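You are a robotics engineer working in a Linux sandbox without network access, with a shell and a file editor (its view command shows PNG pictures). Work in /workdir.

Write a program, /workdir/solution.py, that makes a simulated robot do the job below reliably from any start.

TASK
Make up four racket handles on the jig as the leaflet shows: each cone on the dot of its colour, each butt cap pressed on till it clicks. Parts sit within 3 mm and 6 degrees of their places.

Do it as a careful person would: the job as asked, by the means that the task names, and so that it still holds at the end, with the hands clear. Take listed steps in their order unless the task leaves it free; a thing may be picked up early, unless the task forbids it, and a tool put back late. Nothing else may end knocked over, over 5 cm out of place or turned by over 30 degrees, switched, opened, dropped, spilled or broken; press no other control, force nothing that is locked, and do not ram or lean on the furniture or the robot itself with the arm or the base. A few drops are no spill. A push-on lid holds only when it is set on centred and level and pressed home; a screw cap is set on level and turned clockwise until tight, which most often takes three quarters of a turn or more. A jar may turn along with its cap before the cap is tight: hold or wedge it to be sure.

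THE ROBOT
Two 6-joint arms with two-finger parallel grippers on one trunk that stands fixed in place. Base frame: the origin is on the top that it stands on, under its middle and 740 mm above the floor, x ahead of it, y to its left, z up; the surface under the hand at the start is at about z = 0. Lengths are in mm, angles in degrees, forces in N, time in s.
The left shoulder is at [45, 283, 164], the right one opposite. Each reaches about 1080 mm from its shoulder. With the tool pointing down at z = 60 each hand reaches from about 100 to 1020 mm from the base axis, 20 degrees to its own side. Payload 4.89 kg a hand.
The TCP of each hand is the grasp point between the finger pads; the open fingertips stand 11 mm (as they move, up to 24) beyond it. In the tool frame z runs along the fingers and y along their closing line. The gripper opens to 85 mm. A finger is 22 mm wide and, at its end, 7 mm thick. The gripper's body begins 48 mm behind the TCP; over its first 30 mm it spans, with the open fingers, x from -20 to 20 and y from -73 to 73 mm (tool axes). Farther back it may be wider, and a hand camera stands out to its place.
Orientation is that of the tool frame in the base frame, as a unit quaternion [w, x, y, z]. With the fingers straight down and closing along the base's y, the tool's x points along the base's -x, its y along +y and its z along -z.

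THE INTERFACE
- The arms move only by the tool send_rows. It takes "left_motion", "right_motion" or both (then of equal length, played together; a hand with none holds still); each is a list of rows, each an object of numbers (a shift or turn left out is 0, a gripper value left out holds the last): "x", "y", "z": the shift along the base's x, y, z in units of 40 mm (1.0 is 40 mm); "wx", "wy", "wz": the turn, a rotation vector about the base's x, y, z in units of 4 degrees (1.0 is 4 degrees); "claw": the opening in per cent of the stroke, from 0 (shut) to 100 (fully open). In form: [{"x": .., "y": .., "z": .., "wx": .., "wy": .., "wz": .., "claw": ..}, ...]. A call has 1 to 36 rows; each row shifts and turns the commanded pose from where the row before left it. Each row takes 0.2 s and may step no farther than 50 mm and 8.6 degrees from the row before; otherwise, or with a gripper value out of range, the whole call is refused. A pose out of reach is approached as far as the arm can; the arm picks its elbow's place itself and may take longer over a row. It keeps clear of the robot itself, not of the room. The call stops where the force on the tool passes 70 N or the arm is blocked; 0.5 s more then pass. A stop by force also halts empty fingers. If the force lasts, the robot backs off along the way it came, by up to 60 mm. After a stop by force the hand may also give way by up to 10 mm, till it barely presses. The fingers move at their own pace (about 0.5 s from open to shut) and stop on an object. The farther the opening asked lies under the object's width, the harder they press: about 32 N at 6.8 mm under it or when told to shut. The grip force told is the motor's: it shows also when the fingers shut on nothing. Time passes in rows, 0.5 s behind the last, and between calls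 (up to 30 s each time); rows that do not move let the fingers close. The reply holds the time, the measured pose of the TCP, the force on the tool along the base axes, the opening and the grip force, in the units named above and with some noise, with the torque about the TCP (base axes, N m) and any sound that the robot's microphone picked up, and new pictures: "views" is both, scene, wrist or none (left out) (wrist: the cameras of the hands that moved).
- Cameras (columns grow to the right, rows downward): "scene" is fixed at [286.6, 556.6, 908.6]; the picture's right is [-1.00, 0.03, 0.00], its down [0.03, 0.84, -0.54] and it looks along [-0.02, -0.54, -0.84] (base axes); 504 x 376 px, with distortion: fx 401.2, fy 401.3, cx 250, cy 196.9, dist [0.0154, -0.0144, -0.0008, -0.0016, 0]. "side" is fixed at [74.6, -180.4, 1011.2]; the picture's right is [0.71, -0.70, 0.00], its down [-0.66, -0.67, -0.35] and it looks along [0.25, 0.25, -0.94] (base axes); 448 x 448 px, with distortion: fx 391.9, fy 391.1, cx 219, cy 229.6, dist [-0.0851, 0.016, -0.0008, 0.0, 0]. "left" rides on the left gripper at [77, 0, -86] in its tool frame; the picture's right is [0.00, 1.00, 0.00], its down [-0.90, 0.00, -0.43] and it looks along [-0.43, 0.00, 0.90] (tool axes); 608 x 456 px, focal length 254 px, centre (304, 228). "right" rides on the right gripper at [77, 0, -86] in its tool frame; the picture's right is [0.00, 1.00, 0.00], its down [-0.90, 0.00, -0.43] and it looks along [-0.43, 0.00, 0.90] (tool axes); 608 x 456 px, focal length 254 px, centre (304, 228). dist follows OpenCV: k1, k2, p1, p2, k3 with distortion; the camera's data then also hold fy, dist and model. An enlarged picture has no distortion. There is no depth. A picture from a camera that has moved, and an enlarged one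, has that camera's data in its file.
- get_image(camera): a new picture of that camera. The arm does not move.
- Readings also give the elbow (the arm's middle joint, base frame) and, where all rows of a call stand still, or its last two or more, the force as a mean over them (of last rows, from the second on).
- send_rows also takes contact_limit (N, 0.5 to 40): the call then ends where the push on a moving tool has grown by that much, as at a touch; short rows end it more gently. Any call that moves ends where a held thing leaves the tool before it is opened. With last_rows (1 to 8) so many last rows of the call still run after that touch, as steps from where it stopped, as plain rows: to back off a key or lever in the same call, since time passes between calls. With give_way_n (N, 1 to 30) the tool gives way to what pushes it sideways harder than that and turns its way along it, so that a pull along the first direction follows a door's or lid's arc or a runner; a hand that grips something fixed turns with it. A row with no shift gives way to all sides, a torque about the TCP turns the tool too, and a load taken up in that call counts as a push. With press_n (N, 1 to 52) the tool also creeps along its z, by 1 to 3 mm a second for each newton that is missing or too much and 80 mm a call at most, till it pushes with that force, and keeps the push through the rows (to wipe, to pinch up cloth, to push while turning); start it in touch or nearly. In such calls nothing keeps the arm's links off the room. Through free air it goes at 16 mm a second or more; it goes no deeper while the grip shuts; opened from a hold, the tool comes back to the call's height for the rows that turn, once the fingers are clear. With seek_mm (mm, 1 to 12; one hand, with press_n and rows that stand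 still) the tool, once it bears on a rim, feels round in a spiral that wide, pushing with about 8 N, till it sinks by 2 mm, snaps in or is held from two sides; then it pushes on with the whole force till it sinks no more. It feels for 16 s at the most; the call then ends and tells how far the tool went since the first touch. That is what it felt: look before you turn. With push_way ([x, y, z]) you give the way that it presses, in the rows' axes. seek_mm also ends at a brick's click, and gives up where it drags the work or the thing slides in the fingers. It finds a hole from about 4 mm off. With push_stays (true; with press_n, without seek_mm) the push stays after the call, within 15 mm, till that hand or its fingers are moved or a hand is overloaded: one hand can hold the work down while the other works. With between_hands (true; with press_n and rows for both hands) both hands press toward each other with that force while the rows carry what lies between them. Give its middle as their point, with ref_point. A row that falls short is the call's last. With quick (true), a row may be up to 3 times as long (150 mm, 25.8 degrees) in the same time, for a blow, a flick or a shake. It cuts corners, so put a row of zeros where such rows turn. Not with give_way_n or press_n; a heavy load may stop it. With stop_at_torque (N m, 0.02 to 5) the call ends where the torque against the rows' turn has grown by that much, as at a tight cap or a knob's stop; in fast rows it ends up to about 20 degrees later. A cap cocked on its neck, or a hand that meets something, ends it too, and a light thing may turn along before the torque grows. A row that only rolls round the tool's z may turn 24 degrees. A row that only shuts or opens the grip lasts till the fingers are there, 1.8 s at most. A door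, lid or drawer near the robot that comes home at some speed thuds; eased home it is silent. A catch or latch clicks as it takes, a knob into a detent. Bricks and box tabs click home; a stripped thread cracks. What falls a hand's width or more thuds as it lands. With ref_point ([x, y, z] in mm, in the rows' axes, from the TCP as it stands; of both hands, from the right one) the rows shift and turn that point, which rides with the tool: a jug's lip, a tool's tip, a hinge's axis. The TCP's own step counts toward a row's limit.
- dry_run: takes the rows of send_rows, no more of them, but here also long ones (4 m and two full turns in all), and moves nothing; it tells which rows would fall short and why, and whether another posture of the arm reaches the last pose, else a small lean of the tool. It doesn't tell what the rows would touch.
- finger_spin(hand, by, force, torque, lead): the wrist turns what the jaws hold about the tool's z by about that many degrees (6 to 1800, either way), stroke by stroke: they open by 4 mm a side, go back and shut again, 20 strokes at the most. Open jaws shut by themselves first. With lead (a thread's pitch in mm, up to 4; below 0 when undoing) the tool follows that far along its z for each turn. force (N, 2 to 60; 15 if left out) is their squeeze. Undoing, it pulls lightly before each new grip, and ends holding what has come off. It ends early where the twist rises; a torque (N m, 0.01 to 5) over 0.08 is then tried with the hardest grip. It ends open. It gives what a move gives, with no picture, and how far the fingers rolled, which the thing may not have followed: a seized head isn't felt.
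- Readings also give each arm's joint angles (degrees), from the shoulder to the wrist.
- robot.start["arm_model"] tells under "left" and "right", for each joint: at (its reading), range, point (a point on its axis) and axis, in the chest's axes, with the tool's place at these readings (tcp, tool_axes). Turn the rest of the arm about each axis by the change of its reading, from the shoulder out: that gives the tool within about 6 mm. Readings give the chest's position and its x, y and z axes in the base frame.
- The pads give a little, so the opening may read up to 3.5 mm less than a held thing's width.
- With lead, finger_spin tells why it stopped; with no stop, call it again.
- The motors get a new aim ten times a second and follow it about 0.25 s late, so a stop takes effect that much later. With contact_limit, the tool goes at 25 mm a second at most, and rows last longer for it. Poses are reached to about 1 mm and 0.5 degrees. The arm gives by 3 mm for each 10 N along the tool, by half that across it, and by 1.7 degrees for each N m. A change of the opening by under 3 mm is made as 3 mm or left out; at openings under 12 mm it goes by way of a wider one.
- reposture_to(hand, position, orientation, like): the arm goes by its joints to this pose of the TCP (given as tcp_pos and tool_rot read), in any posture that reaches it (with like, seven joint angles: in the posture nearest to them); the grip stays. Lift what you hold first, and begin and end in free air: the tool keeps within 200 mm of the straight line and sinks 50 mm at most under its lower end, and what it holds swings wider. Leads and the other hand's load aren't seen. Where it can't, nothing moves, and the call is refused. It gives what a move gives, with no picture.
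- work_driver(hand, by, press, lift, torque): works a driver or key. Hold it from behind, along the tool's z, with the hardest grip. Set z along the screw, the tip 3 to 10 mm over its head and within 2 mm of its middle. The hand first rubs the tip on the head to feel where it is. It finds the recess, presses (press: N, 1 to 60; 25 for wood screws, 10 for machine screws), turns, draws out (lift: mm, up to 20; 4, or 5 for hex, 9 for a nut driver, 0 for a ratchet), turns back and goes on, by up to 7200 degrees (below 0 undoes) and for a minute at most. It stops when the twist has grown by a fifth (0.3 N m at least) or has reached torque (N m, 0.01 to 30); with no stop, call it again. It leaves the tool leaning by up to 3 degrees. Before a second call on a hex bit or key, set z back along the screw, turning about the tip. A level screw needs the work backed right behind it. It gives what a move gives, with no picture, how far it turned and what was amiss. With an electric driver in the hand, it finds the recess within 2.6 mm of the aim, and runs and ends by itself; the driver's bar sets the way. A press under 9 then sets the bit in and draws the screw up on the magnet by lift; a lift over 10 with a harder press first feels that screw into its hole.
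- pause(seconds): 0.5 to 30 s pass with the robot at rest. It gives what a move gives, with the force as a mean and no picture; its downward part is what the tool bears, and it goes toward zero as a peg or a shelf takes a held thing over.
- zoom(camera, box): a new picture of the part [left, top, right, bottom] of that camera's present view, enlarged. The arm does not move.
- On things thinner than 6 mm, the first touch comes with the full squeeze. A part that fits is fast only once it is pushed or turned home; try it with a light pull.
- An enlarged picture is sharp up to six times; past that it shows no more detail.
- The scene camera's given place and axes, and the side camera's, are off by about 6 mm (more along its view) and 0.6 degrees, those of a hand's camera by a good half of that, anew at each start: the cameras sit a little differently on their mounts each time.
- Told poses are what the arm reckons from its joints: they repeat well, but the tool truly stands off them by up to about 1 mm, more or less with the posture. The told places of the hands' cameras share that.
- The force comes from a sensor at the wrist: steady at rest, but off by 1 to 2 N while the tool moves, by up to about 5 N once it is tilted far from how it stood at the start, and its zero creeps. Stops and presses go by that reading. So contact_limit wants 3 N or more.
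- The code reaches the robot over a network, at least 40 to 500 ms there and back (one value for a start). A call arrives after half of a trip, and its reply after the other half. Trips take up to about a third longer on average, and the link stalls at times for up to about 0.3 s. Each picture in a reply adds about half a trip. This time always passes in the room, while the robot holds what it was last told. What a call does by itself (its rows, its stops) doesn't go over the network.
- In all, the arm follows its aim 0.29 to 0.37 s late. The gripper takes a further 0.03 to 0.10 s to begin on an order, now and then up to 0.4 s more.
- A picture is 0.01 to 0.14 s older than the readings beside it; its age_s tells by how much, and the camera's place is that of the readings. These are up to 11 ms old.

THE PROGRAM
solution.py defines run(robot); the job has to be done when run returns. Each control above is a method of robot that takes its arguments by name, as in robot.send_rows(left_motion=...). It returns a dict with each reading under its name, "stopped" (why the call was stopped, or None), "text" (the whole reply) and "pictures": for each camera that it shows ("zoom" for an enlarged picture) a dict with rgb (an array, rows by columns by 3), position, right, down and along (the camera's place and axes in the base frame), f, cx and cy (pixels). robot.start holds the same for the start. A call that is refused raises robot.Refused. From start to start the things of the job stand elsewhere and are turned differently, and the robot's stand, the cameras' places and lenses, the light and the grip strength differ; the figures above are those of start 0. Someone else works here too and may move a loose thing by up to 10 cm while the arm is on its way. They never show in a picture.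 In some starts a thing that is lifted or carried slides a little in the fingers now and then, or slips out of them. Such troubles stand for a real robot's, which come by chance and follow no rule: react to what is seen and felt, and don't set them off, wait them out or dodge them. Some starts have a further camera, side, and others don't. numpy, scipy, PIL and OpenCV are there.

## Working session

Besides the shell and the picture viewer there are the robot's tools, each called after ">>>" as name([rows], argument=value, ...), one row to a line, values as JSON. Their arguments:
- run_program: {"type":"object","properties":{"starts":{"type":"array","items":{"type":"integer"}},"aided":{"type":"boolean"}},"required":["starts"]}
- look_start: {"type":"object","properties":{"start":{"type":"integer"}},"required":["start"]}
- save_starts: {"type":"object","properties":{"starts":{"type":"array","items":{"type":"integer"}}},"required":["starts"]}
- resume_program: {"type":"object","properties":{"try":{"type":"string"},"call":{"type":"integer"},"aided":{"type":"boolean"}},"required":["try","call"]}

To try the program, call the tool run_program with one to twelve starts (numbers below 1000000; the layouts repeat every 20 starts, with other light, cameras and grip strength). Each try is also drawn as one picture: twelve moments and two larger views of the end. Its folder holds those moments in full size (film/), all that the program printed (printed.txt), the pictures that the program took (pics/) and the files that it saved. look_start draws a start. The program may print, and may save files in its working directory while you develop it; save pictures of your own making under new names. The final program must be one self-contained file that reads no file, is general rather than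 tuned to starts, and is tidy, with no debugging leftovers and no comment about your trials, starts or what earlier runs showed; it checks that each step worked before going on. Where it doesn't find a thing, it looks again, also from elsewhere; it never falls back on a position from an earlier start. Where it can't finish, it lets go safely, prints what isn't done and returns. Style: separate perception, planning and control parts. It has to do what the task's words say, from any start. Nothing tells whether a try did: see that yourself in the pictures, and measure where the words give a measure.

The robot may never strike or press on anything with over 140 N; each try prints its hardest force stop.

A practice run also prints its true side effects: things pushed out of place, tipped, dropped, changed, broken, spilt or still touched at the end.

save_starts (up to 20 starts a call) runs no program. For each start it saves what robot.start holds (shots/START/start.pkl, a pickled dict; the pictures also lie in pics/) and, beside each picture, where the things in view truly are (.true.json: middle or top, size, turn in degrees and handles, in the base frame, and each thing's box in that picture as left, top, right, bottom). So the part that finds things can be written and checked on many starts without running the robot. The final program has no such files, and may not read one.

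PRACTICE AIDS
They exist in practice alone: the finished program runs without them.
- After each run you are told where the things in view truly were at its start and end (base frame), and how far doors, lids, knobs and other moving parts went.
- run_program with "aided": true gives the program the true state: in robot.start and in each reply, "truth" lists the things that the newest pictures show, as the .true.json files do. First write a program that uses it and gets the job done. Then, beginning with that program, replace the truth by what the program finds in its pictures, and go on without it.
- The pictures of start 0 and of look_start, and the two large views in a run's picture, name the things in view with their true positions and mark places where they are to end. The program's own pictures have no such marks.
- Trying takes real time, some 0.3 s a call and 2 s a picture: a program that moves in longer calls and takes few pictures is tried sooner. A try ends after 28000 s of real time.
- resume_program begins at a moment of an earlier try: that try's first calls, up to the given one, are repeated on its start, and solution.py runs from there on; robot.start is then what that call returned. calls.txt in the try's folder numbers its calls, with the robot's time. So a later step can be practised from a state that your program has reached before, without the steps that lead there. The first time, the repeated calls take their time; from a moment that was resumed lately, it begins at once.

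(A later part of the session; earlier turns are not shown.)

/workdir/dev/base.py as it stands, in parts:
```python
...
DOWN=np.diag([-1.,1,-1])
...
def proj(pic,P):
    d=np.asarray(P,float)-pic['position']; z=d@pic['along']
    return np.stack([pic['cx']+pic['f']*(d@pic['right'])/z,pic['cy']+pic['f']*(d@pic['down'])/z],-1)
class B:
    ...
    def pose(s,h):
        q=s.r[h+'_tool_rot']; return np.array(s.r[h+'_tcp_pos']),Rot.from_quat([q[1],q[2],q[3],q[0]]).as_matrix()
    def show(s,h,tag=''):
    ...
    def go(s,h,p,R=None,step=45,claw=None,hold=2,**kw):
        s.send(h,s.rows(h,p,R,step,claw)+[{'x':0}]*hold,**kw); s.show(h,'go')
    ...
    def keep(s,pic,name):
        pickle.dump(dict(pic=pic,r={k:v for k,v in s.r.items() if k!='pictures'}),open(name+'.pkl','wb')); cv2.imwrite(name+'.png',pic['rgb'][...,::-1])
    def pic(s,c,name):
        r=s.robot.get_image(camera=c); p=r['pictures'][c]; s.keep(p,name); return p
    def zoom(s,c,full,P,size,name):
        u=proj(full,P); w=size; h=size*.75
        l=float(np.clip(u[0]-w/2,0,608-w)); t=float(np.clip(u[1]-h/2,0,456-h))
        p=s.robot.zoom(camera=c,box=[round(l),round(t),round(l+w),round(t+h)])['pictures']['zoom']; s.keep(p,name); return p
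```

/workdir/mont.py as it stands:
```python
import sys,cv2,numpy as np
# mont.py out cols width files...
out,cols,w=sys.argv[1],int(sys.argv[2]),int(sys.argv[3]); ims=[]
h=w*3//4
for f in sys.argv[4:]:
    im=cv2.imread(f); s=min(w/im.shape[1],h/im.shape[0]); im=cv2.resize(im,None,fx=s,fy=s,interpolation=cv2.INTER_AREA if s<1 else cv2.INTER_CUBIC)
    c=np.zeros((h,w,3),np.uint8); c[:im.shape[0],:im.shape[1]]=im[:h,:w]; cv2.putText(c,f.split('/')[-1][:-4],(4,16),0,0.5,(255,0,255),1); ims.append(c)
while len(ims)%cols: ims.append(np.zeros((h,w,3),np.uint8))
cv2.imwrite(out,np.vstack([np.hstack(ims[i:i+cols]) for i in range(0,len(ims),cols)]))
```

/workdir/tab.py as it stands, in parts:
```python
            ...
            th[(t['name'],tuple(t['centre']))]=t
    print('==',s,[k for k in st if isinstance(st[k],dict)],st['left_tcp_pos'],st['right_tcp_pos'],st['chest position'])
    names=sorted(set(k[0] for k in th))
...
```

View /workdir/v/a.png

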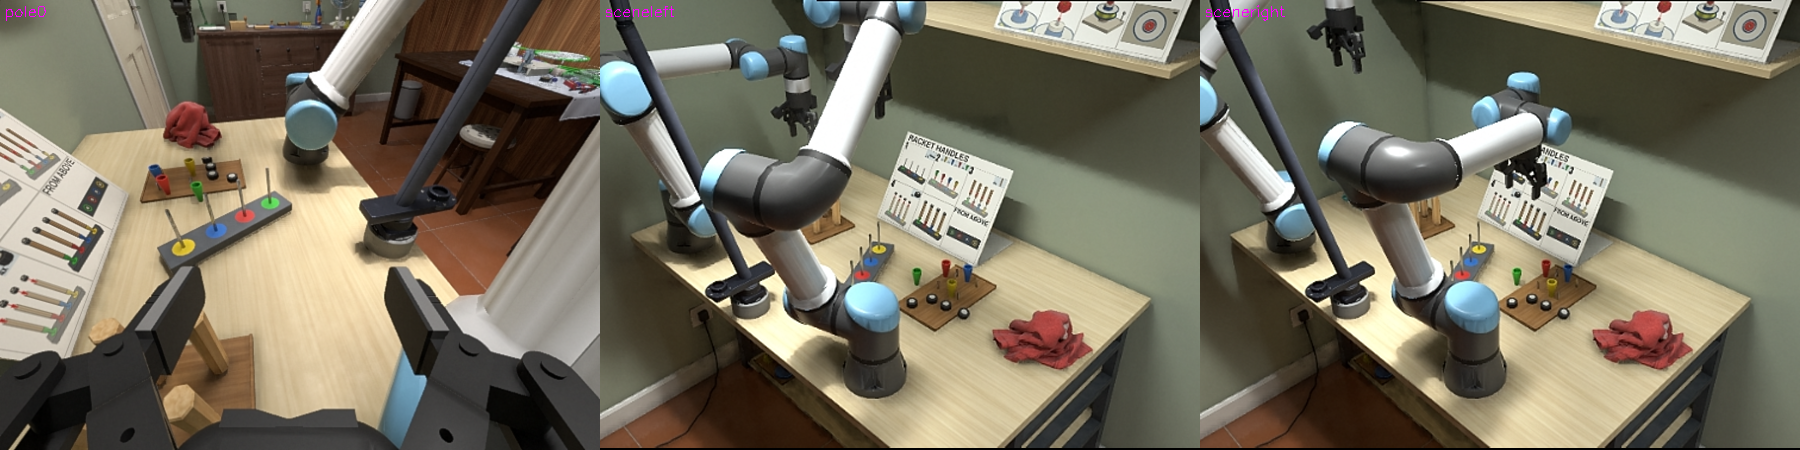

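```bash
cd /workdir && cat > dev/geo1.py <<'E'
import sys; sys.path.insert(0,'dev')
from base import *; from kin import *
from scipy.optimize import least_squares
from scipy.ndimage import map_coordinates
st=pickle.load(open('shots/15/start.pkl','rb'))
K=Kin(st['arm_model']['left'],np.array(st['chest position']))
print(K.fk(np.array([-39.7,-24.4,126.6,33.7,57.4,12.7]))[2])
def cam(pic,d):
    R=np.array([pic['right'],pic['down'],pic['along']]); R=Rot.from_matrix(R).as_matrix()
    return Rot.from_rotvec(np.radians(d[3:])).as_matrix()@R, pic['position']+R.T@d[:3]
def pj(pic,d,P):
    R,t=cam(pic,d); q=(P-t)@R.T; return q[:,:2]/q[:,2:]*pic['f']+[pic['cx'],pic['cy']]
def edges(img,u,n,r,off=0):
    s=np.arange(-r,r+.01,.25); p=u[:,None]+n[:,None]*s[None,:,None]-off
    v=np.stack([map_coordinates(img[...,c],[p[...,1],p[...,0]],order=1) for c in range(3)],-1)
    g=np.linalg.norm(v[:,6:]-v[:,:-6],axis=-1); k=g.argmax(1); s2=s[3:-3]
    w=np.clip(g-.6*g.max(1,keepdims=True),0,None)*(np.abs(s2[None]-s2[k][:,None])<1.6)
    d=(w*s2).sum(1)/(w.sum(1)+1e-9); return u+n*d[:,None],g.max(1)
a=np.linspace(0,2*np.pi,60,endpoint=False); C=np.c_[np.cos(a),np.sin(a),0*a]
def model(j,s=1):
    c=np.array([[j[0]+k*j[3]*np.cos(np.radians(j[2])),j[1]+k*j[3]*np.sin(np.radians(j[2])),j[5]] for k in (-1.5,-.5,.5,1.5)])
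    return (c[:,None]+C*j[4]*s).reshape(-1,3)
if __name__=='__main__':
  for off in (0,.5):
    for h in ['right','left']:
        pics=[pickle.load(open(f'runs/006_start0/jig_{h}{i}.pkl','rb'))['pic'] for i in range(6)]
        x=np.r_[260,75,-90,70,21,21,np.zeros(6)]
        for r in (7,4,3,2.5):
            E=[]
            for p in pics:
                u=pj(p,x[6:],model(x)); n=pj(p,x[6:],model(x,1.05))-u; n/=np.linalg.norm(n,axis=1)[:,None]
                t,g=edges(p['rgb'].astype(float),u,n,r,off); E.append((t,n,g>40))
            def res(x,sep=False):
                o=[((pj(p,x[6:],model(x))-t)*n).sum(1)[ok] for p,(t,n,ok) in zip(pics,E)]
                return o if sep else np.concatenate(o+[[(x[3]-70)*30]])
            x=least_squares(res,x,loss='cauchy',f_scale=r/10).x
        print(off,h,x,[round(float(np.median(np.abs(o))),2) for o in res(x,True)])
        if off==.5: np.save(f'dev/cal0_{h}.npy',x[6:])
        for p,(t,n,ok) in zip(pics,E):
            y=least_squares(lambda y:((pj(p,x[6:],model(np.r_[y[:3],x[3:5],y[3]]))-t)*n).sum(1)[ok],x[[0,1,2,5]],loss='cauchy',f_scale=.25).x
            print('    ',y)
E
python3 dev/geo1.py
```

```text
[[ 60.   420.   164.  ]
 [148.2  313.83 164.  ]
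 [-70.56 302.45 551.03]
 [224.23 547.23 468.22]
 [305.34 449.53 468.22]
 [307.68 381.42 344.31]]
0 right [259.26  73.88 -92.74  70.    21.17  31.86  -1.13   6.94  -6.64   0.11   1.16  -2.26] [0.07, 0.07, 0.07, 0.09, 0.11, 0.16]
     [259.32  73.86 -92.71  32.04]
     [259.27  73.94 -92.73  31.58]
     [259.28  73.91 -92.76  31.96]
     [259.12  73.89 -92.73  31.95]
     [259.12  73.87 -92.76  31.94]
     [259.42  73.81 -92.75  31.78]
0 left [260.    75.37 -93.19  70.    21.2   20.48   1.53  -4.43  -2.13  -0.11   1.88  -3.08] [0.1, 0.1, 0.2, 0.06, 0.13, 0.17]
     [259.89  75.41 -93.19  20.41]
     [260.12  75.45 -93.19  20.42]
     [259.89  75.14 -93.2   20.48]
     [259.98  75.38 -93.18  20.84]
     [259.99  75.25 -93.27  20.58]
     [259.8   75.28 -93.06  19.85]
0.5 right [259.26  73.88 -93.15  70.    21.17  38.06  -0.82   9.5  -12.09   0.02   1.42  -2.62] [0.07, 0.06, 0.07, 0.09, 0.1, 0.14]
     [259.34  73.85 -93.13  38.18]
     [259.25  73.91 -93.15  37.89]
     [259.28  73.91 -93.15  38.16]
     [259.14  73.92 -93.16  38.16]
     [259.15  73.85 -93.14  38.12]
     [259.41  73.83 -93.16  38.03]
0.5 left [260.02  75.36 -93.24  70.27  21.28  17.37   1.47  -5.69  -0.13  -0.2    1.98  -3.12] [0.1, 0.11, 0.18, 0.06, 0.11, 0.17]
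     [259.92  75.37 -93.25  17.26]
     [260.13  75.43 -93.25  17.48]
     [259.88  75.17 -93.22  17.42]
     [260.05  75.39 -93.25  17.33]
     [260.02  75.24 -93.29  17.47]
     [259.68  75.18 -93.07  16.57]
```

```bash
cd /workdir && cat > dev/geo2.py <<'E'
from geo1 import *
L=lambda r,n: pickle.load(open(f'runs/{r}/{n}.pkl','rb'))
for off in (0,.5):
  for h in ['right','left']:
    pics=[L('006_start0',f'jig_{h}{i}')['pic'] for i in range(6)]+[L('006_start0','s'+h[0])['pic']]
    x=np.r_[260,75,-90,70,21,21,np.zeros(6)]
    for r in (7,4,3,2.5):
        E=[]
        for p in pics:
            u=pj(p,x[6:],model(x)); n=pj(p,x[6:],model(x,1.05))-u; n/=np.linalg.norm(n,axis=1)[:,None]
            t,g=edges(p['rgb'].astype(float),u,n,r,off); E.append((t,n,g>40))
        def res(x,sep=False):
            o=[((pj(p,x[6:],model(x))-t)*n).sum(1)[ok] for p,(t,n,ok) in zip(pics,E)]
            return o if sep else np.concatenate(o)
        def full(x):
            e=res(x); s=r/10
            return np.r_[np.sign(e)*s*np.sqrt(np.log1p((e/s)**2)),(x[5]-21)*30,x[6:9]/4*.5,x[9:]/.35*.5]
        x=least_squares(full,x).x
    print(off,h,x,[round(float(np.median(np.abs(o))),2) for o in res(x,True)])
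    if off==.5: np.save(f'dev/cal0_{h}.npy',x[6:])
    for p,(t,n,ok) in zip(pics,E):
        y=least_squares(lambda y:((pj(p,x[6:],model(np.r_[y[:3],x[3:5],y[3]]))-t)*n).sum(1)[ok],x[[0,1,2,5]],loss='cauchy',f_scale=.25).x
        print('    ',y,end='')
    print()
    if h=='right':
        p=L('006_start0','pin0')['pic']
        print({k:v for k,v in p.items() if k!='rgb'})
        u=pj(p,x[6:],model(x))[60:120]; n=pj(p,x[6:],model(x,1.05))[60:120]-u; n/=np.linalg.norm(n,axis=1)[:,None]
        t,g=edges(p['rgb'].astype(float),u,n,6,off)
        print('zoom shift',least_squares(lambda s:((u+s[:2]+n*s[2]-t)*n).sum(1),[0,0,0],loss='cauchy',f_scale=.3).x)
E
cd /workdir && PYTHONPATH=dev python3 dev/geo2.py | tail -n +7
```

```text
Traceback (most recent call last):
  File "/workdir/dev/geo2.py", line 1, in <module>
    from geo1 import *
  File "/workdir/dev/geo1.py", line 2, in <module>
    from base import *; from kin import *
    ^^^^^^^^^^^^^^^^^^
  File "/workdir/dev/base.py", line 1, in <module>
    import numpy as np, pickle, cv2
ModuleNotFoundError: No module named 'cv2'
```

```bash
cd /workdir && echo $PYTHONPATH; python3 dev/geo2.py | tail -n +7
```

```text
0 right [259.26  73.87 -90.03  70.03  21.19  21.    -3.65   2.46   3.13   0.1   -0.01   0.19] [0.08, 0.08, 0.08, 0.08, 0.12, 0.19, 0.11]
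     [259.34  73.84 -90.    21.18]     [259.27  73.89 -90.03  20.7 ]     [259.23  73.91 -90.06  21.07]     [259.15  73.83 -90.02  20.99]     [259.12  73.88 -90.04  21.03]     [259.48  73.78 -90.04  20.91]     [259.2   73.46 -90.04  21.63]
{'position': array([202.6,  73.9, 254.8]), 'right': array([-0.,  1., -0.]), 'down': array([0.9 , 0.  , 0.43]), 'along': array([ 0.43,  0.  , -0.9 ]), 'f': 1288.5, 'cx': 60.8, 'cy': 415.5, 'age_s': 0.038}
zoom shift [ 2.28  3.03 -0.84]
0 left [259.96  75.4  -89.68  70.03  21.22  21.    -2.63  -4.18  -2.69  -0.1    0.3    0.06] [0.1, 0.12, 0.21, 0.05, 0.13, 0.18, 0.06]
     [259.87  75.48 -89.69  20.9 ]     [260.11  75.48 -89.67  20.92]     [259.88  75.15 -89.72  21.01]     [259.95  75.45 -89.67  21.26]     [259.94  75.24 -89.75  21.05]     [260.26  75.54 -89.81  20.67]     [259.94  75.42 -89.68  21.22]
0.5 right [259.27  73.86 -90.    70.03  21.19  21.    -3.89   2.39   3.3    0.01   0.04   0.22] [0.09, 0.07, 0.09, 0.08, 0.12, 0.17, 0.11]
     [259.37  73.82 -89.99  21.13]     [259.28  73.85 -90.    20.82]     [259.22  73.91 -90.    21.06]     [259.17  73.91 -90.01  21.03]     [259.13  73.87 -89.99  21.01]     [259.47  73.8  -90.01  20.96]     [259.26  73.76 -90.02  21.18]
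{'position': array([202.6,  73.9, 254.8]), 'right': array([-0.,  1., -0.]), 'down': array([0.9 , 0.  , 0.43]), 'along': array([ 0.43,  0.  , -0.9 ]), 'f': 1288.5, 'cx': 60.8, 'cy': 415.5, 'age_s': 0.038}
zoom shift [ 0.09  1.05 -0.94]
0.5 left [259.99  75.4  -89.68  70.08  21.23  21.    -2.8   -4.22  -2.7   -0.19   0.37   0.07] [0.09, 0.12, 0.21, 0.07, 0.11, 0.22, 0.07]
     [259.91  75.45 -89.7   20.82]     [260.12  75.44 -89.68  21.04]     [259.86  75.16 -89.68  20.99]     [259.98  75.49 -89.69  21.18]     [259.95  75.23 -89.71  20.99]     [260.23  75.42 -89.8   20.43]     [259.93  75.48 -89.69  21.47]
```

```bash
cd /workdir && cat > dev/geo3.py <<'E'
from geo1 import *
L=lambda r,n: pickle.load(open(f'runs/{r}/{n}.pkl','rb'))
cal={h:np.load(f'dev/cal0_{h}.npy') for h in ['left','right']}
def tool(d,h):
    q=d['r'][h+'_tool_rot']; return np.array(d['r'][h+'_tcp_pos']),Rot.from_quat([q[1],q[2],q[3],q[0]]).as_matrix()
def rect(d,h,o,ex,ey,W,H,k,grid):
    # plane picture: o + ex*a + ey*b, a in W, b in H
    a,b=np.meshgrid(np.arange(W[0],W[1],1/k),np.arange(H[0],H[1],1/k))
    P=o+a[...,None]*ex+b[...,None]*ey
    u=(pj(d['pic'],cal[h],P.reshape(-1,3))-.5).reshape(a.shape+(2,)).astype(np.float32)
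    im=cv2.remap(np.ascontiguousarray(d['pic']['rgb'][...,::-1]),u[...,0],u[...,1],cv2.INTER_CUBIC)
    im=(255*(im/255.)**.7).astype(np.uint8)
    for v in range(-300,300,grid):
        x=int(round((v-W[0])*k)); y=int(round((v-H[0])*k))
        if 0<=x<im.shape[1]: im[::4,x]=(255,0,255); cv2.putText(im,str(v),(x+2,12),0,.4,(255,255,0))
        if 0<=y<im.shape[0]: im[y,::4]=(255,0,255); cv2.putText(im,str(v),(2,y-2),0,.4,(255,255,0))
    return im
d=L('005_start0','grip_side'); p,R=tool(d,'left')
a=rect(d,'right',p,R[:,0],R[:,2],(-80,130),(-150,50),3.5,20)
d=L('005_start0','handle_side')
b=rect(d,'right',p,R[:,0],R[:,2],(-25,25),(80,150),10,5)
d=L('005_start0','cone_top')
c=rect(d,'right',np.array([335.2,-163,57]),np.array([1.,0,0]),np.array([0,1.,0]),(-25,25),(-17.5,17.5),10,5)
d=L('006_start0','cap_top')
e=rect(d,'right',np.array([243.3,-265,23]),np.array([1.,0,0]),np.array([0,1.,0]),(-25,25),(-17.5,17.5),10,5)
cv2.imwrite('v/a.png',np.hstack([a,b,np.vstack([c,e])]))
E
python3 dev/geo3.py >/dev/null
```

```text
(no output)
```

View /workdir/v/a.png

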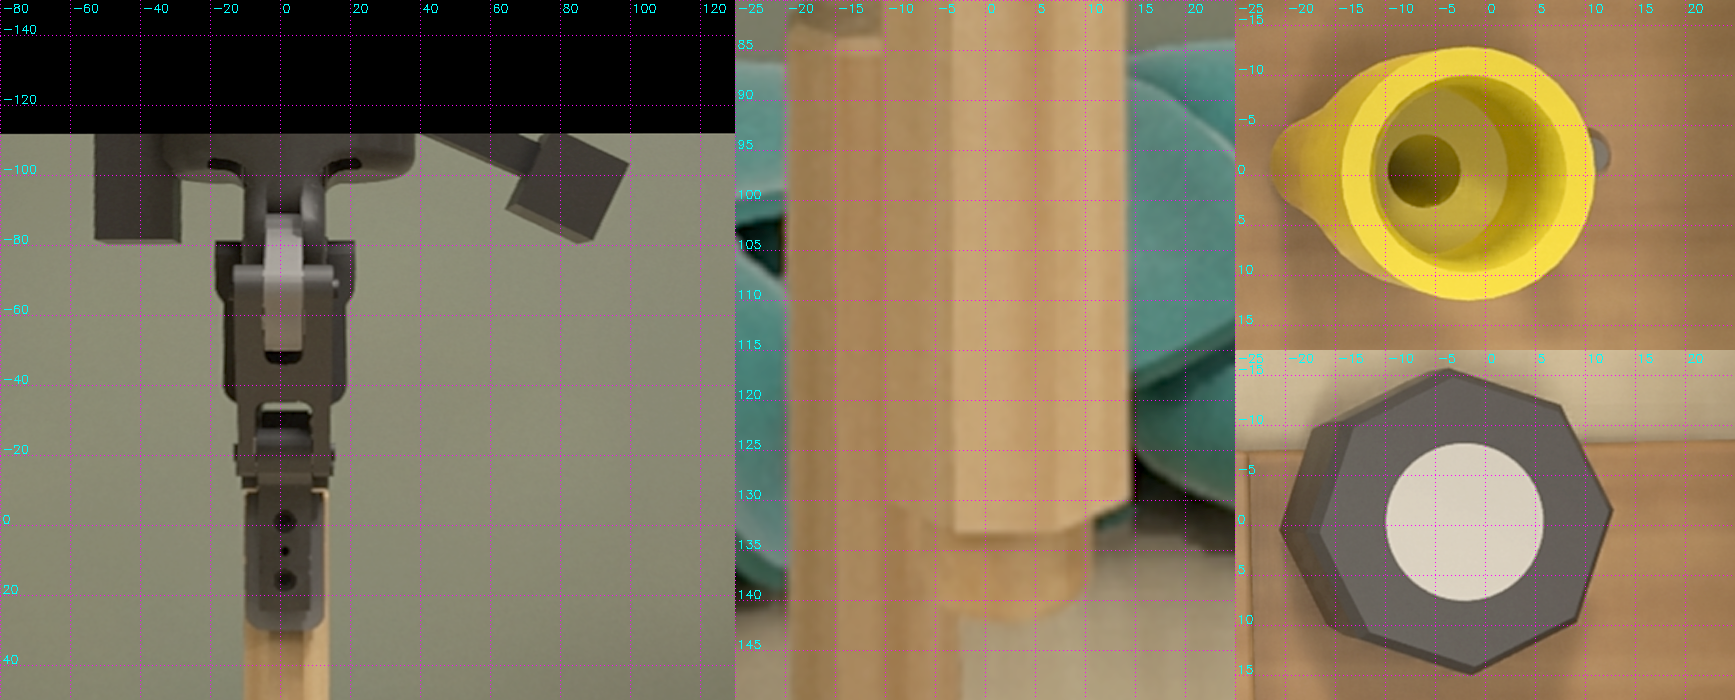

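```bash
cd /workdir && cat > dev/geo4.py <<'E'
from geo3 import *
d=L('006_start0','pin0'); p=d['pic']
# pin tip flat
img=p['rgb'].astype(float); u0=np.array([333,263])*608/500
t,g=edges(img,u0+C[:,:2]*18,C[:,:2],5,.5)
f=least_squares(lambda s:np.hypot(*(t-s[:2]).T)-s[2],[*u0,18],loss='cauchy',f_scale=.5).x; print(f)
for z in (112,114,116,118,121): print(z,pj(p,cal['right'],np.array([[259.37,73.82+35,z]])))
R,o=cam(p,cal['right']); print(np.linalg.norm(o-[259.4,108.8,117])*f[2]/p['f'])
ax=np.array([259.37,108.8,0]); v=ax-o; v[2]=0; v/=np.linalg.norm(v); ex=np.cross(v,[0,0,1])
a=rect(d,'right',ax,ex,np.array([0,0,-1.]),(-15,15),(-135,-70),12,5)
cv2.imwrite('v/a.png',a)
E
python3 dev/geo4.py | tail -7
```

```text
[404.24 320.06  18.19]
112 [[395.4  309.33]]
114 [[399.43 315.51]]
116 [[403.55 321.85]]
118 [[407.78 328.35]]
121 [[414.33 338.4 ]]
2.131392271244656
```

```bash
cd /workdir && cat dev/base.py > solution.py; cat >> solution.py <<'E'
def run(robot):
    b=B(robot); b.show=lambda *a:None
    for h,s in [('right',-1),('left',1)]:
        b.go(h,[280,s*220,300],DOWN,hold=0); b.go(h,[250,s*220,600],DOWN,hold=0); b.go(h,[127,s*188,680],DOWN)
    for h,s in [('right',-1),('left',1)]:
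        f=b.pic(h,'o_'+h)
        for i,l in enumerate([40,176,312] if h=='left' else [0,136,272]):
            l+= 0 if h=='left' else 40
            p=robot.zoom(camera=h,box=[l,90,l+256,282])['pictures']['zoom']; b.keep(p,f'o_{h}{i}')
    print(b.r['left_joint angles'],b.r['left_elbow'])
E
```

```text
(no output)
```

>>> run_program(starts=[15])

```text
start 15: the program ran to its end; ended at 17 s after 14 calls; force stops 0; side effects: none; picture: runs/008_start15/film.png
truly, at the start (base frame, mm): handle jig middle [318.0, -114.0, 61.0], turned 26.0 degrees; handle cone middle [387.0, -247.0, 25.0], turned 176.0 degrees; wooden handle middle [362.0, 235.0, 83.0], turned 84.0 degrees; handle cone middle [466.0, -286.0, 33.0], turned 75.0 degrees; wooden handle middle [355.0, 163.0, 83.0], turned 84.0 degrees; handle cone middle [491.0, -345.0, 33.0], turned 87.0 degrees; wooden handle middle [442.0, 227.0, 83.0], turned 84.0 degrees; handle cone middle [406.0, -359.0, 33.0], turned -67.0 degrees; wooden handle middle [435.0, 155.0, 83.0], turned 84.0 degrees; butt cap middle [302.0, -309.0, 16.0], turned 90.0 degrees; butt cap middle [369.0, -433.0, 12.0], turned 55.0 degrees; butt cap middle [353.0, -335.0, 16.0], turned 68.0 degrees; butt cap middle [357.0, -381.0, 16.0], turned 90.0 degrees; red t-shirt middle [417.0, -644.0, 32.0], its own corners (two of the hem, then the upper outer ends) [[496.0, -640.0, 1.0], [424.0, -648.0, 1.0], [368.0, -546.0, 1.0], [472.0, -721.0, 1.0]], the middle of its top edge [333.0, -622.0, 5.0], 21% lying open; handle leaflet middle [661.0, -106.0, 133.0], turned -90.0 degrees; handle board middle [398.0, 195.0, 22.0], turned -96.0 degrees
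truly, at the end (base frame, mm): handle jig middle [318.0, -114.0, 61.0], turned 26.0 degrees; handle cone middle [387.0, -247.0, 25.0], turned 176.0 degrees; wooden handle middle [362.0, 235.0, 83.0], turned 84.0 degrees; handle cone middle [466.0, -286.0, 33.0], turned 75.0 degrees; wooden handle middle [355.0, 163.0, 83.0], turned 84.0 degrees; handle cone middle [491.0, -345.0, 33.0], turned 87.0 degrees; wooden handle middle [442.0, 227.0, 83.0], turned 84.0 degrees; handle cone middle [406.0, -359.0, 33.0], turned -67.0 degrees; wooden handle middle [435.0, 155.0, 83.0], turned 84.0 degrees; butt cap middle [302.0, -309.0, 16.0], turned 90.0 degrees; butt cap middle [369.0, -433.0, 12.0], turned 55.0 degrees; butt cap middle [353.0, -335.0, 16.0], turned 68.0 degrees; butt cap middle [357.0, -381.0, 16.0], turned 90.0 degrees
[40.2, -11.9, 0.0, 40.9, 28.7, 90.0, 40.2] [-12.2, 471.1, 580.0]
```

```bash
cd /workdir/runs/008_start15 && python3 ../../mont.py ../../v/a.png 4 480 o_left.png o_left0.png o_left1.png o_left2.png o_right.png o_right0.png o_right1.png o_right2.png
```

```text
(no output)
```

View /workdir/v/a.png

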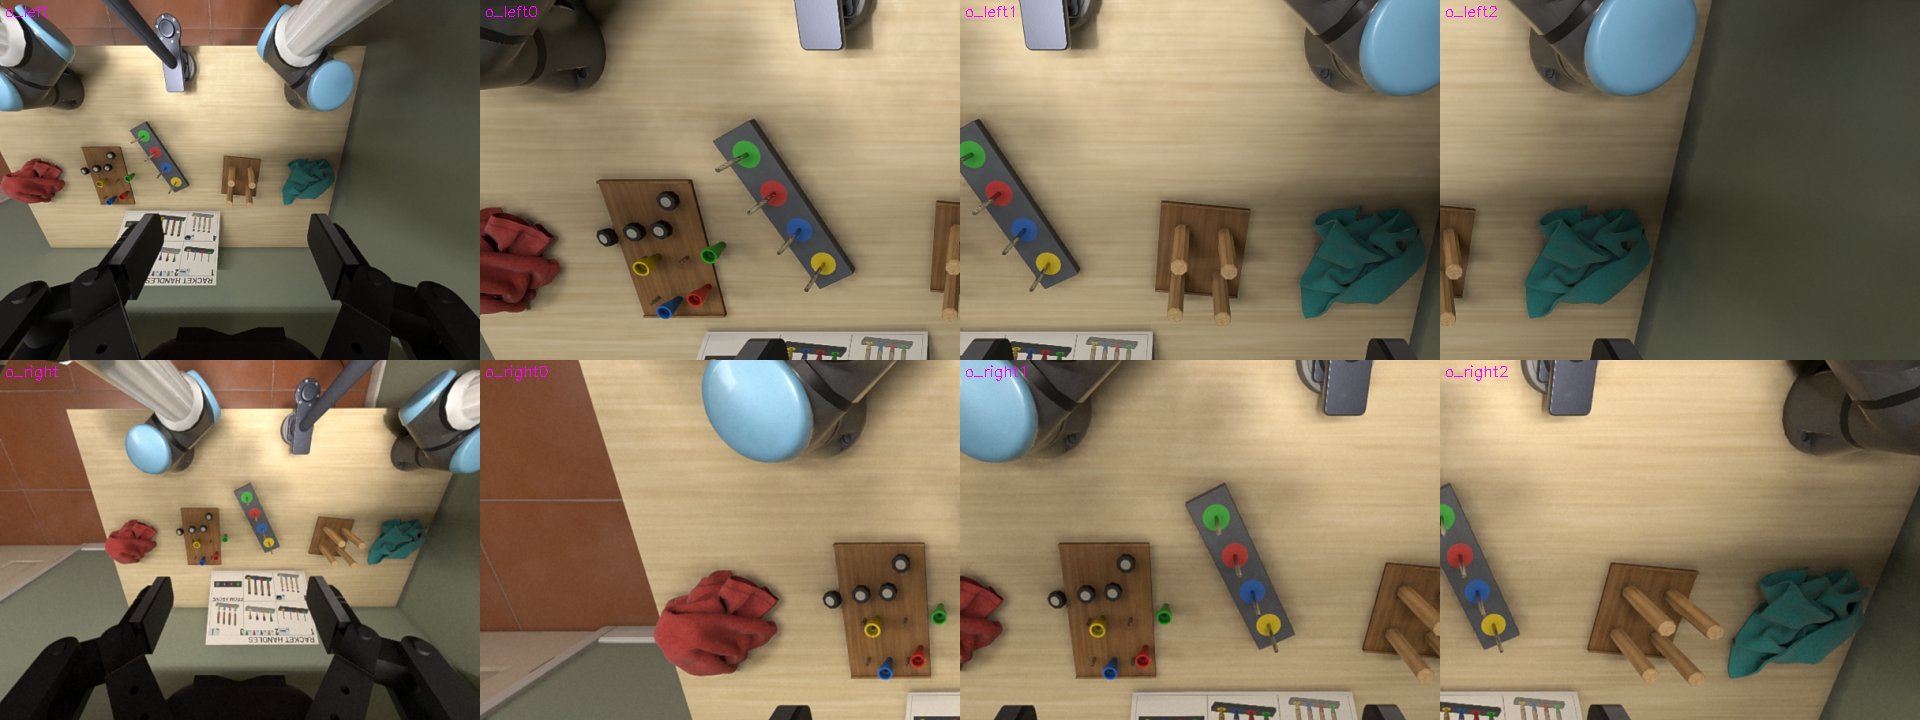

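>>> run_program(starts=[2,4,7,10,12,14,17,18])

```text
start 2: the program ran to its end; ended at 17 s after 14 calls; force stops 0; side effects: none; picture: runs/009_start2/film.png
truly, at the start (base frame, mm): handle jig middle [158.0, 210.0, 61.0], turned -169.0 degrees; handle cone middle [373.0, -118.0, 33.0], turned 32.0 degrees; wooden handle middle [240.0, 431.0, 83.0], turned 90.0 degrees; handle cone middle [347.0, -177.0, 33.0], turned 67.0 degrees; wooden handle middle [240.0, 359.0, 83.0], turned 90.0 degrees; handle cone middle [351.0, -62.0, 25.0], turned 142.0 degrees; wooden handle middle [320.0, 431.0, 83.0], turned 90.0 degrees; handle cone middle [308.0, -109.0, 33.0], turned 90.0 degrees; wooden handle middle [320.0, 359.0, 83.0], turned 90.0 degrees; butt cap middle [204.0, -150.0, 16.0], turned 138.0 degrees; butt cap middle [286.0, -230.0, 12.0], turned 6.0 degrees; butt cap middle [252.0, -58.0, 12.0], turned -26.0 degrees; butt cap middle [257.0, -181.0, 16.0], turned 90.0 degrees; handle leaflet middle [561.0, 75.0, 133.0], turned -91.0 degrees; handle board middle [280.0, 395.0, 22.0], turned -90.0 degrees; cone board middle [300.0, -145.0, 17.0], turned -90.0 degrees
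truly, at the end (base frame, mm): handle jig middle [158.0, 210.0, 61.0], turned -169.0 degrees; handle cone middle [373.0, -118.0, 33.0], turned 32.0 degrees; wooden handle middle [240.0, 431.0, 83.0], turned 90.0 degrees; handle cone middle [347.0, -177.0, 33.0], turned 67.0 degrees; wooden handle middle [240.0, 359.0, 83.0], turned 90.0 degrees; handle cone middle [351.0, -62.0, 25.0], turned 142.0 degrees; wooden handle middle [320.0, 431.0, 83.0], turned 90.0 degrees; handle cone middle [308.0, -109.0, 33.0], turned 90.0 degrees; wooden handle middle [320.0, 359.0, 83.0], turned 90.0 degrees; butt cap middle [204.0, -150.0, 16.0], turned 138.0 degrees; butt cap middle [286.0, -230.0, 12.0], turned 6.0 degrees; butt cap middle [252.0, -58.0, 12.0], turned -26.0 degrees; butt cap middle [257.0, -181.0, 16.0], turned 90.0 degrees
[40.2, -12.1, 0.0, 41.2, 29.0, 90.2, 40.2] [-12.1, 472.2, 580.0]

start 4: the program ran to its end; ended at 12 s after 14 calls; force stops 0; side effects: none; picture: runs/009_start4/film.png
truly, at the start (base frame, mm): handle jig middle [160.0, 125.0, 61.0], turned -90.0 degrees; handle cone middle [306.0, -100.0, 33.0], turned -5.0 degrees; wooden handle middle [205.0, 428.0, 83.0], turned 88.0 degrees; handle cone middle [271.0, -177.0, 33.0], turned 63.0 degrees; wooden handle middle [203.0, 356.0, 83.0], turned 88.0 degrees; handle cone middle [338.0, -181.0, 33.0], turned 90.0 degrees; wooden handle middle [285.0, 426.0, 83.0], turned 88.0 degrees; handle cone middle [298.0, -52.0, 25.0], turned -59.0 degrees; wooden handle middle [282.0, 354.0, 83.0], turned 88.0 degrees; butt cap middle [167.0, -132.0, 16.0], turned -132.0 degrees; butt cap middle [180.0, -197.0, 16.0], turned 177.0 degrees; butt cap middle [204.0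, -60.0, 12.0], turned 82.0 degrees; butt cap middle [226.0, -195.0, 16.0], turned 0.0 degrees; handle leaflet middle [513.0, 81.0, 133.0], turned -88.0 degrees; cone board middle [250.0, -145.0, 17.0], turned -90.0 degrees; handle board middle [244.0, 391.0, 22.0], turned -92.0 degrees
truly, at the end (base frame, mm): handle jig middle [160.0, 125.0, 61.0], turned -90.0 degrees; handle cone middle [306.0, -100.0, 33.0], turned -5.0 degrees; wooden handle middle [205.0, 428.0, 83.0], turned 88.0 degrees; handle cone middle [271.0, -177.0, 33.0], turned 63.0 degrees; wooden handle middle [203.0, 356.0, 83.0], turned 88.0 degrees; handle cone middle [338.0, -181.0, 33.0], turned 90.0 degrees; wooden handle middle [285.0, 426.0, 83.0], turned 88.0 degrees; handle cone middle [298.0, -52.0, 25.0], turned -59.0 degrees; wooden handle middle [282.0, 354.0, 83.0], turned 88.0 degrees; butt cap middle [167.0, -132.0, 16.0], turned -132.0 degrees; butt cap middle [180.0, -197.0, 16.0], turned 177.0 degrees; butt cap middle [204.0, -60.0, 12.0], turned 82.0 degrees; butt cap middle [226.0, -195.0, 16.0], turned 0.0 degrees
[40.0, -11.8, 0.0, 40.7, 28.6, 89.9, 40.0] [-11.0, 471.1, 580.0]

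start 7: the program ran to its end; ended at 17 s after 14 calls; force stops 0; side effects: none; picture: runs/009_start7/film.png
truly, at the start (base frame, mm): handle jig middle [151.0, 44.0, 61.0], turned -100.0 degrees; handle cone middle [210.0, -147.0, 25.0], turned -19.0 degrees; wooden handle middle [204.0, 330.0, 83.0], turned 86.0 degrees; handle cone middle [276.0, -223.0, 33.0], turned -56.0 degrees; wooden handle middle [198.0, 258.0, 83.0], turned 86.0 degrees; handle cone middle [306.0, -285.0, 33.0], turned 56.0 degrees; wooden handle middle [283.0, 324.0, 83.0], turned 86.0 degrees; handle cone middle [320.0, -160.0, 25.0], turned 154.0 degrees; wooden handle middle [278.0, 252.0, 83.0], turned 86.0 degrees; butt cap middle [152.0, -209.0, 16.0], turned 90.0 degrees; butt cap middle [157.0, -361.0, 8.0], turned -133.0 degrees; butt cap middle [200.0, -229.0, 16.0], turned 168.0 degrees; butt cap middle [207.0, -281.0, 16.0], turned 90.0 degrees; handle leaflet middle [519.0, 17.0, 133.0], turned -88.0 degrees; cone board middle [250.0, -245.0, 17.0], turned -90.0 degrees; red t-shirt middle [267.0, -544.0, 32.0], its own corners (two of the hem, then the upper outer ends) [[346.0, -540.0, 1.0], [274.0, -548.0, 1.0], [218.0, -446.0, 1.0], [322.0, -621.0, 1.0]], the middle of its top edge [183.0, -522.0, 5.0], 21% lying open
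truly, at the end (base frame, mm): handle jig middle [151.0, 44.0, 61.0], turned -100.0 degrees; handle cone middle [210.0, -147.0, 25.0], turned -19.0 degrees; wooden handle middle [204.0, 330.0, 83.0], turned 86.0 degrees; handle cone middle [276.0, -223.0, 33.0], turned -56.0 degrees; wooden handle middle [198.0, 258.0, 83.0], turned 86.0 degrees; handle cone middle [306.0, -285.0, 33.0], turned 56.0 degrees; wooden handle middle [283.0, 324.0, 83.0], turned 86.0 degrees; handle cone middle [320.0, -160.0, 25.0], turned 154.0 degrees; wooden handle middle [278.0, 252.0, 83.0], turned 86.0 degrees; butt cap middle [152.0, -209.0, 16.0], turned 90.0 degrees; butt cap middle [157.0, -361.0, 8.0], turned -133.0 degrees; butt cap middle [200.0, -229.0, 16.0], turned 168.0 degrees; butt cap middle [207.0, -281.0, 16.0], turned 90.0 degrees
[39.7, -12.1, 0.0, 41.1, 28.7, 89.8, 39.7] [-12.8, 471.0, 580.1]

start 10: the program ran to its end; ended at 14 s after 14 calls; force stops 0; side effects: none; picture: runs/009_start10/film.png
truly, at the start (base frame, mm): handle jig middle [282.0, 54.0, 61.0], turned -123.0 degrees; handle cone middle [454.0, -175.0, 33.0], turned 133.0 degrees; wooden handle middle [344.0, 375.0, 83.0], turned 93.0 degrees; handle cone middle [372.0, -201.0, 33.0], turned -7.0 degrees; wooden handle middle [347.0, 303.0, 83.0], turned 45.0 degrees; handle cone middle [483.0, -245.0, 33.0], turned -152.0 degrees; wooden handle middle [424.0, 379.0, 83.0], turned 91.0 degrees; handle cone middle [408.0, -159.0, 33.0], turned 90.0 degrees; wooden handle middle [427.0, 307.0, 83.0], turned 87.0 degrees; butt cap middle [311.0, -134.0, 16.0], turned -162.0 degrees; butt cap middle [325.0, -281.0, 12.0], turned 85.0 degrees; butt cap middle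 [362.0, -121.0, 16.0], turned 170.0 degrees; butt cap middle [417.0, -114.0, 13.0], turned -92.0 degrees; handle leaflet middle [649.0, 87.0, 133.0], turned -91.0 degrees; cone board middle [400.0, -195.0, 17.0], turned -90.0 degrees; handle board middle [386.0, 341.0, 22.0], turned -87.0 degrees
truly, at the end (base frame, mm): handle jig middle [282.0, 54.0, 61.0], turned -123.0 degrees; handle cone middle [454.0, -175.0, 33.0], turned 133.0 degrees; wooden handle middle [344.0, 375.0, 83.0], turned 93.0 degrees; handle cone middle [372.0, -201.0, 33.0], turned -7.0 degrees; wooden handle middle [347.0, 303.0, 83.0], turned 45.0 degrees; handle cone middle [483.0, -245.0, 33.0], turned -152.0 degrees; wooden handle middle [424.0, 379.0, 83.0], turned 91.0 degrees; handle cone middle [408.0, -159.0, 33.0], turned 90.0 degrees; wooden handle middle [427.0, 307.0, 83.0], turned 87.0 degrees; butt cap middle [311.0, -134.0, 16.0], turned -162.0 degrees; butt cap middle [325.0, -281.0, 12.0], turned 85.0 degrees; butt cap middle [362.0, -121.0, 16.0], turned 170.0 degrees; butt cap middle [417.0, -114.0, 13.0], turned -92.0 degrees
[40.0, -11.9, 0.0, 41.0, 28.7, 89.9, 40.1] [-12.1, 471.0, 580.0]

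start 12: the program ran to its end; ended at 17 s after 14 calls; force stops 0; side effects: none; picture: runs/009_start12/film.png
truly, at the start (base frame, mm): handle jig middle [147.0, 156.0, 61.0], turned 173.0 degrees; handle cone middle [313.0, -296.0, 33.0], turned -153.0 degrees; wooden handle middle [234.0, 337.0, 83.0], turned 95.0 degrees; handle cone middle [336.0, -149.0, 25.0], turned 152.0 degrees; wooden handle middle [234.0, 265.0, 83.0], turned 102.0 degrees; handle cone middle [400.0, -242.0, 33.0], turned 46.0 degrees; wooden handle middle [315.0, 336.0, 83.0], turned 93.0 degrees; handle cone middle [337.0, -233.0, 33.0], turned -94.0 degrees; wooden handle middle [314.0, 265.0, 83.0], turned 88.0 degrees; butt cap middle [244.0, -330.0, 12.0], turned -174.0 degrees; butt cap middle [207.0, -227.0, 16.0], turned 12.0 degrees; butt cap middle [262.0, -165.0, 14.0], turned -89.0 degrees; butt cap middle [398.0, -185.0, 16.0], turned 89.0 degrees; handle leaflet middle [568.0, -38.0, 133.0], turned -90.0 degrees; cone board middle [300.0, -245.0, 17.0], turned -90.0 degrees; red t-shirt middle [317.0, -544.0, 32.0], its own corners (two of the hem, then the upper outer ends) [[396.0, -540.0, 1.0], [324.0, -548.0, 1.0], [268.0, -446.0, 1.0], [372.0, -621.0, 1.0]], the middle of its top edge [233.0, -522.0, 5.0], 21% lying open
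truly, at the end (base frame, mm): handle jig middle [147.0, 156.0, 61.0], turned 173.0 degrees; handle cone middle [313.0, -296.0, 33.0], turned -153.0 degrees; wooden handle middle [234.0, 337.0, 83.0], turned 95.0 degrees; handle cone middle [336.0, -149.0, 25.0], turned 152.0 degrees; wooden handle middle [234.0, 265.0, 83.0], turned 102.0 degrees; handle cone middle [400.0, -242.0, 33.0], turned 46.0 degrees; wooden handle middle [315.0, 336.0, 83.0], turned 93.0 degrees; handle cone middle [337.0, -233.0, 33.0], turned -94.0 degrees; wooden handle middle [314.0, 265.0, 83.0], turned 88.0 degrees; butt cap middle [244.0, -330.0, 12.0], turned -174.0 degrees; butt cap middle [207.0, -227.0, 16.0], turned 12.0 degrees; butt cap middle [262.0, -165.0, 14.0], turned -89.0 degrees; butt cap middle [398.0, -185.0, 16.0], turned 89.0 degrees
[39.8, -12.0, 0.0, 40.9, 28.7, 89.8, 39.8] [-12.0, 470.9, 580.0]

start 14: the program ran to its end; ended at 18 s after 14 calls; force stops 0; side effects: none; picture: runs/009_start14/film.png
truly, at the start (base frame, mm): handle jig middle [167.0, 50.0, 61.0], turned -109.0 degrees; handle cone middle [304.0, -249.0, 33.0], turned 9.0 degrees; wooden handle middle [194.0, 351.0, 83.0], turned 111.0 degrees; handle cone middle [280.0, -95.0, 10.0], turned -179.0 degrees; wooden handle middle [220.0, 284.0, 83.0], turned 111.0 degrees; handle cone middle [302.0, -201.0, 33.0], turned 4.0 degrees; wooden handle middle [268.0, 380.0, 83.0], turned 111.0 degrees; handle cone middle [251.0, -192.0, 33.0], turned -87.0 degrees; wooden handle middle [294.0, 313.0, 83.0], turned 111.0 degrees; butt cap middle [352.0, -173.0, 16.0], turned -59.0 degrees; butt cap middle [152.0, -231.0, 16.0], turned 90.0 degrees; butt cap middle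 [227.0, -135.0, 16.0], turned 31.0 degrees; butt cap middle [205.0, -217.0, 16.0], turned -99.0 degrees; handle leaflet middle [500.0, 51.0, 133.0], turned -90.0 degrees; cone board middle [250.0, -195.0, 17.0], turned -90.0 degrees; red t-shirt middle [267.0, -494.0, 32.0], its own corners (two of the hem, then the upper outer ends) [[346.0, -490.0, 1.0], [274.0, -498.0, 1.0], [218.0, -396.0, 1.0], [322.0, -571.0, 1.0]], the middle of its top edge [183.0, -472.0, 5.0], 21% lying open
truly, at the end (base frame, mm): handle jig middle [167.0, 50.0, 61.0], turned -109.0 degrees; handle cone middle [304.0, -249.0, 33.0], turned 9.0 degrees; wooden handle middle [194.0, 351.0, 83.0], turned 111.0 degrees; handle cone middle [280.0, -95.0, 10.0], turned -179.0 degrees; wooden handle middle [220.0, 284.0, 83.0], turned 111.0 degrees; handle cone middle [302.0, -201.0, 33.0], turned 4.0 degrees; wooden handle middle [268.0, 380.0, 83.0], turned 111.0 degrees; handle cone middle [251.0, -192.0, 33.0], turned -87.0 degrees; wooden handle middle [294.0, 313.0, 83.0], turned 111.0 degrees; butt cap middle [352.0, -173.0, 16.0], turned -59.0 degrees; butt cap middle [152.0, -231.0, 16.0], turned 90.0 degrees; butt cap middle [227.0, -135.0, 16.0], turned 31.0 degrees; butt cap middle [205.0, -217.0, 16.0], turned -99.0 degrees
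[39.8, -12.0, 0.0, 40.9, 28.7, 89.9, 39.9] [-12.1, 471.2, 580.1]

start 17: the program ran to its end; ended at 15 s after 14 calls; force stops 0; side effects: none; picture: runs/009_start17/film.png
truly, at the start (base frame, mm): handle jig middle [210.0, 175.0, 61.0], turned -90.0 degrees; handle cone middle [300.0, -4.0, 25.0], turned -157.0 degrees; wooden handle middle [240.0, 481.0, 83.0], turned 90.0 degrees; handle cone middle [351.0, -155.0, 33.0], turned -63.0 degrees; wooden handle middle [240.0, 409.0, 83.0], turned 90.0 degrees; handle cone middle [360.0, -39.0, 33.0], turned -144.0 degrees; wooden handle middle [320.0, 481.0, 83.0], turned 90.0 degrees; handle cone middle [308.0, -59.0, 33.0], turned 90.0 degrees; wooden handle middle [320.0, 409.0, 83.0], turned 90.0 degrees; butt cap middle [413.0, -8.0, 12.0], turned -94.0 degrees; butt cap middle [202.0, -131.0, 16.0], turned 90.0 degrees; butt cap middle [245.0, -39.0, 16.0], turned 122.0 degrees; butt cap middle [257.0, -131.0, 16.0], turned 90.0 degrees; handle leaflet middle [564.0, 145.0, 133.0], turned -88.0 degrees; cone board middle [300.0, -95.0, 17.0], turned -90.0 degrees; handle board middle [280.0, 445.0, 22.0], turned -90.0 degrees
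truly, at the end (base frame, mm): handle jig middle [210.0, 175.0, 61.0], turned -90.0 degrees; handle cone middle [300.0, -4.0, 25.0], turned -157.0 degrees; wooden handle middle [240.0, 481.0, 83.0], turned 90.0 degrees; handle cone middle [351.0, -155.0, 33.0], turned -63.0 degrees; wooden handle middle [240.0, 409.0, 83.0], turned 90.0 degrees; handle cone middle [360.0, -39.0, 33.0], turned -144.0 degrees; wooden handle middle [320.0, 481.0, 83.0], turned 90.0 degrees; handle cone middle [308.0, -59.0, 33.0], turned 90.0 degrees; wooden handle middle [320.0, 409.0, 83.0], turned 90.0 degrees; butt cap middle [413.0, -8.0, 12.0], turned -94.0 degrees; butt cap middle [202.0, -131.0, 16.0], turned 90.0 degrees; butt cap middle [245.0, -39.0, 16.0], turned 122.0 degrees; butt cap middle [257.0, -131.0, 16.0], turned 90.0 degrees
[40.1, -12.2, 0.0, 41.4, 29.1, 90.0, 40.1] [-13.1, 473.1, 579.1]

start 18: the program ran to its end; ended at 16 s after 14 calls; force stops 0; side effects: none; picture: runs/009_start18/film.png
truly, at the start (base frame, mm): handle jig middle [160.0, -25.0, 61.0], turned -90.0 degrees; handle cone middle [288.0, -248.0, 33.0], turned 156.0 degrees; wooden handle middle [190.0, 281.0, 83.0], turned 90.0 degrees; handle cone middle [287.0, -350.0, 33.0], turned 34.0 degrees; wooden handle middle [190.0, 209.0, 83.0], turned 90.0 degrees; handle cone middle [342.0, -349.0, 33.0], turned -161.0 degrees; wooden handle middle [270.0, 281.0, 83.0], turned 90.0 degrees; handle cone middle [226.0, -195.0, 25.0], turned 108.0 degrees; wooden handle middle [270.0, 209.0, 83.0], turned 90.0 degrees; butt cap middle [199.0, -369.0, 16.0], turned -3.0 degrees; butt cap middle [101.0, -236.0, 8.0], turned -87.0 degrees; butt cap middle [302.0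, -198.0, 8.0], turned -154.0 degrees; butt cap middle [213.0, -297.0, 16.0], turned -103.0 degrees; handle leaflet middle [507.0, -47.0, 133.0], turned -89.0 degrees; red t-shirt middle [267.0, -594.0, 32.0], its own corners (two of the hem, then the upper outer ends) [[346.0, -590.0, 1.0], [274.0, -598.0, 1.0], [218.0, -496.0, 1.0], [322.0, -671.0, 1.0]], the middle of its top edge [183.0, -572.0, 5.0], 21% lying open; handle board middle [230.0, 245.0, 22.0], turned -90.0 degrees
truly, at the end (base frame, mm): handle jig middle [160.0, -25.0, 61.0], turned -90.0 degrees; handle cone middle [288.0, -248.0, 33.0], turned 156.0 degrees; wooden handle middle [190.0, 281.0, 83.0], turned 90.0 degrees; handle cone middle [287.0, -350.0, 33.0], turned 34.0 degrees; wooden handle middle [190.0, 209.0, 83.0], turned 90.0 degrees; handle cone middle [342.0, -349.0, 33.0], turned -161.0 degrees; wooden handle middle [270.0, 281.0, 83.0], turned 90.0 degrees; handle cone middle [226.0, -195.0, 25.0], turned 108.0 degrees; wooden handle middle [270.0, 209.0, 83.0], turned 90.0 degrees; butt cap middle [199.0, -369.0, 16.0], turned -3.0 degrees; butt cap middle [101.0, -236.0, 8.0], turned -87.0 degrees; butt cap middle [302.0, -198.0, 8.0], turned -154.0 degrees; butt cap middle [213.0, -297.0, 16.0], turned -103.0 degrees
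[40.3, -11.8, 0.0, 40.8, 28.6, 90.1, 40.3] [-11.1, 471.0, 579.9]
```

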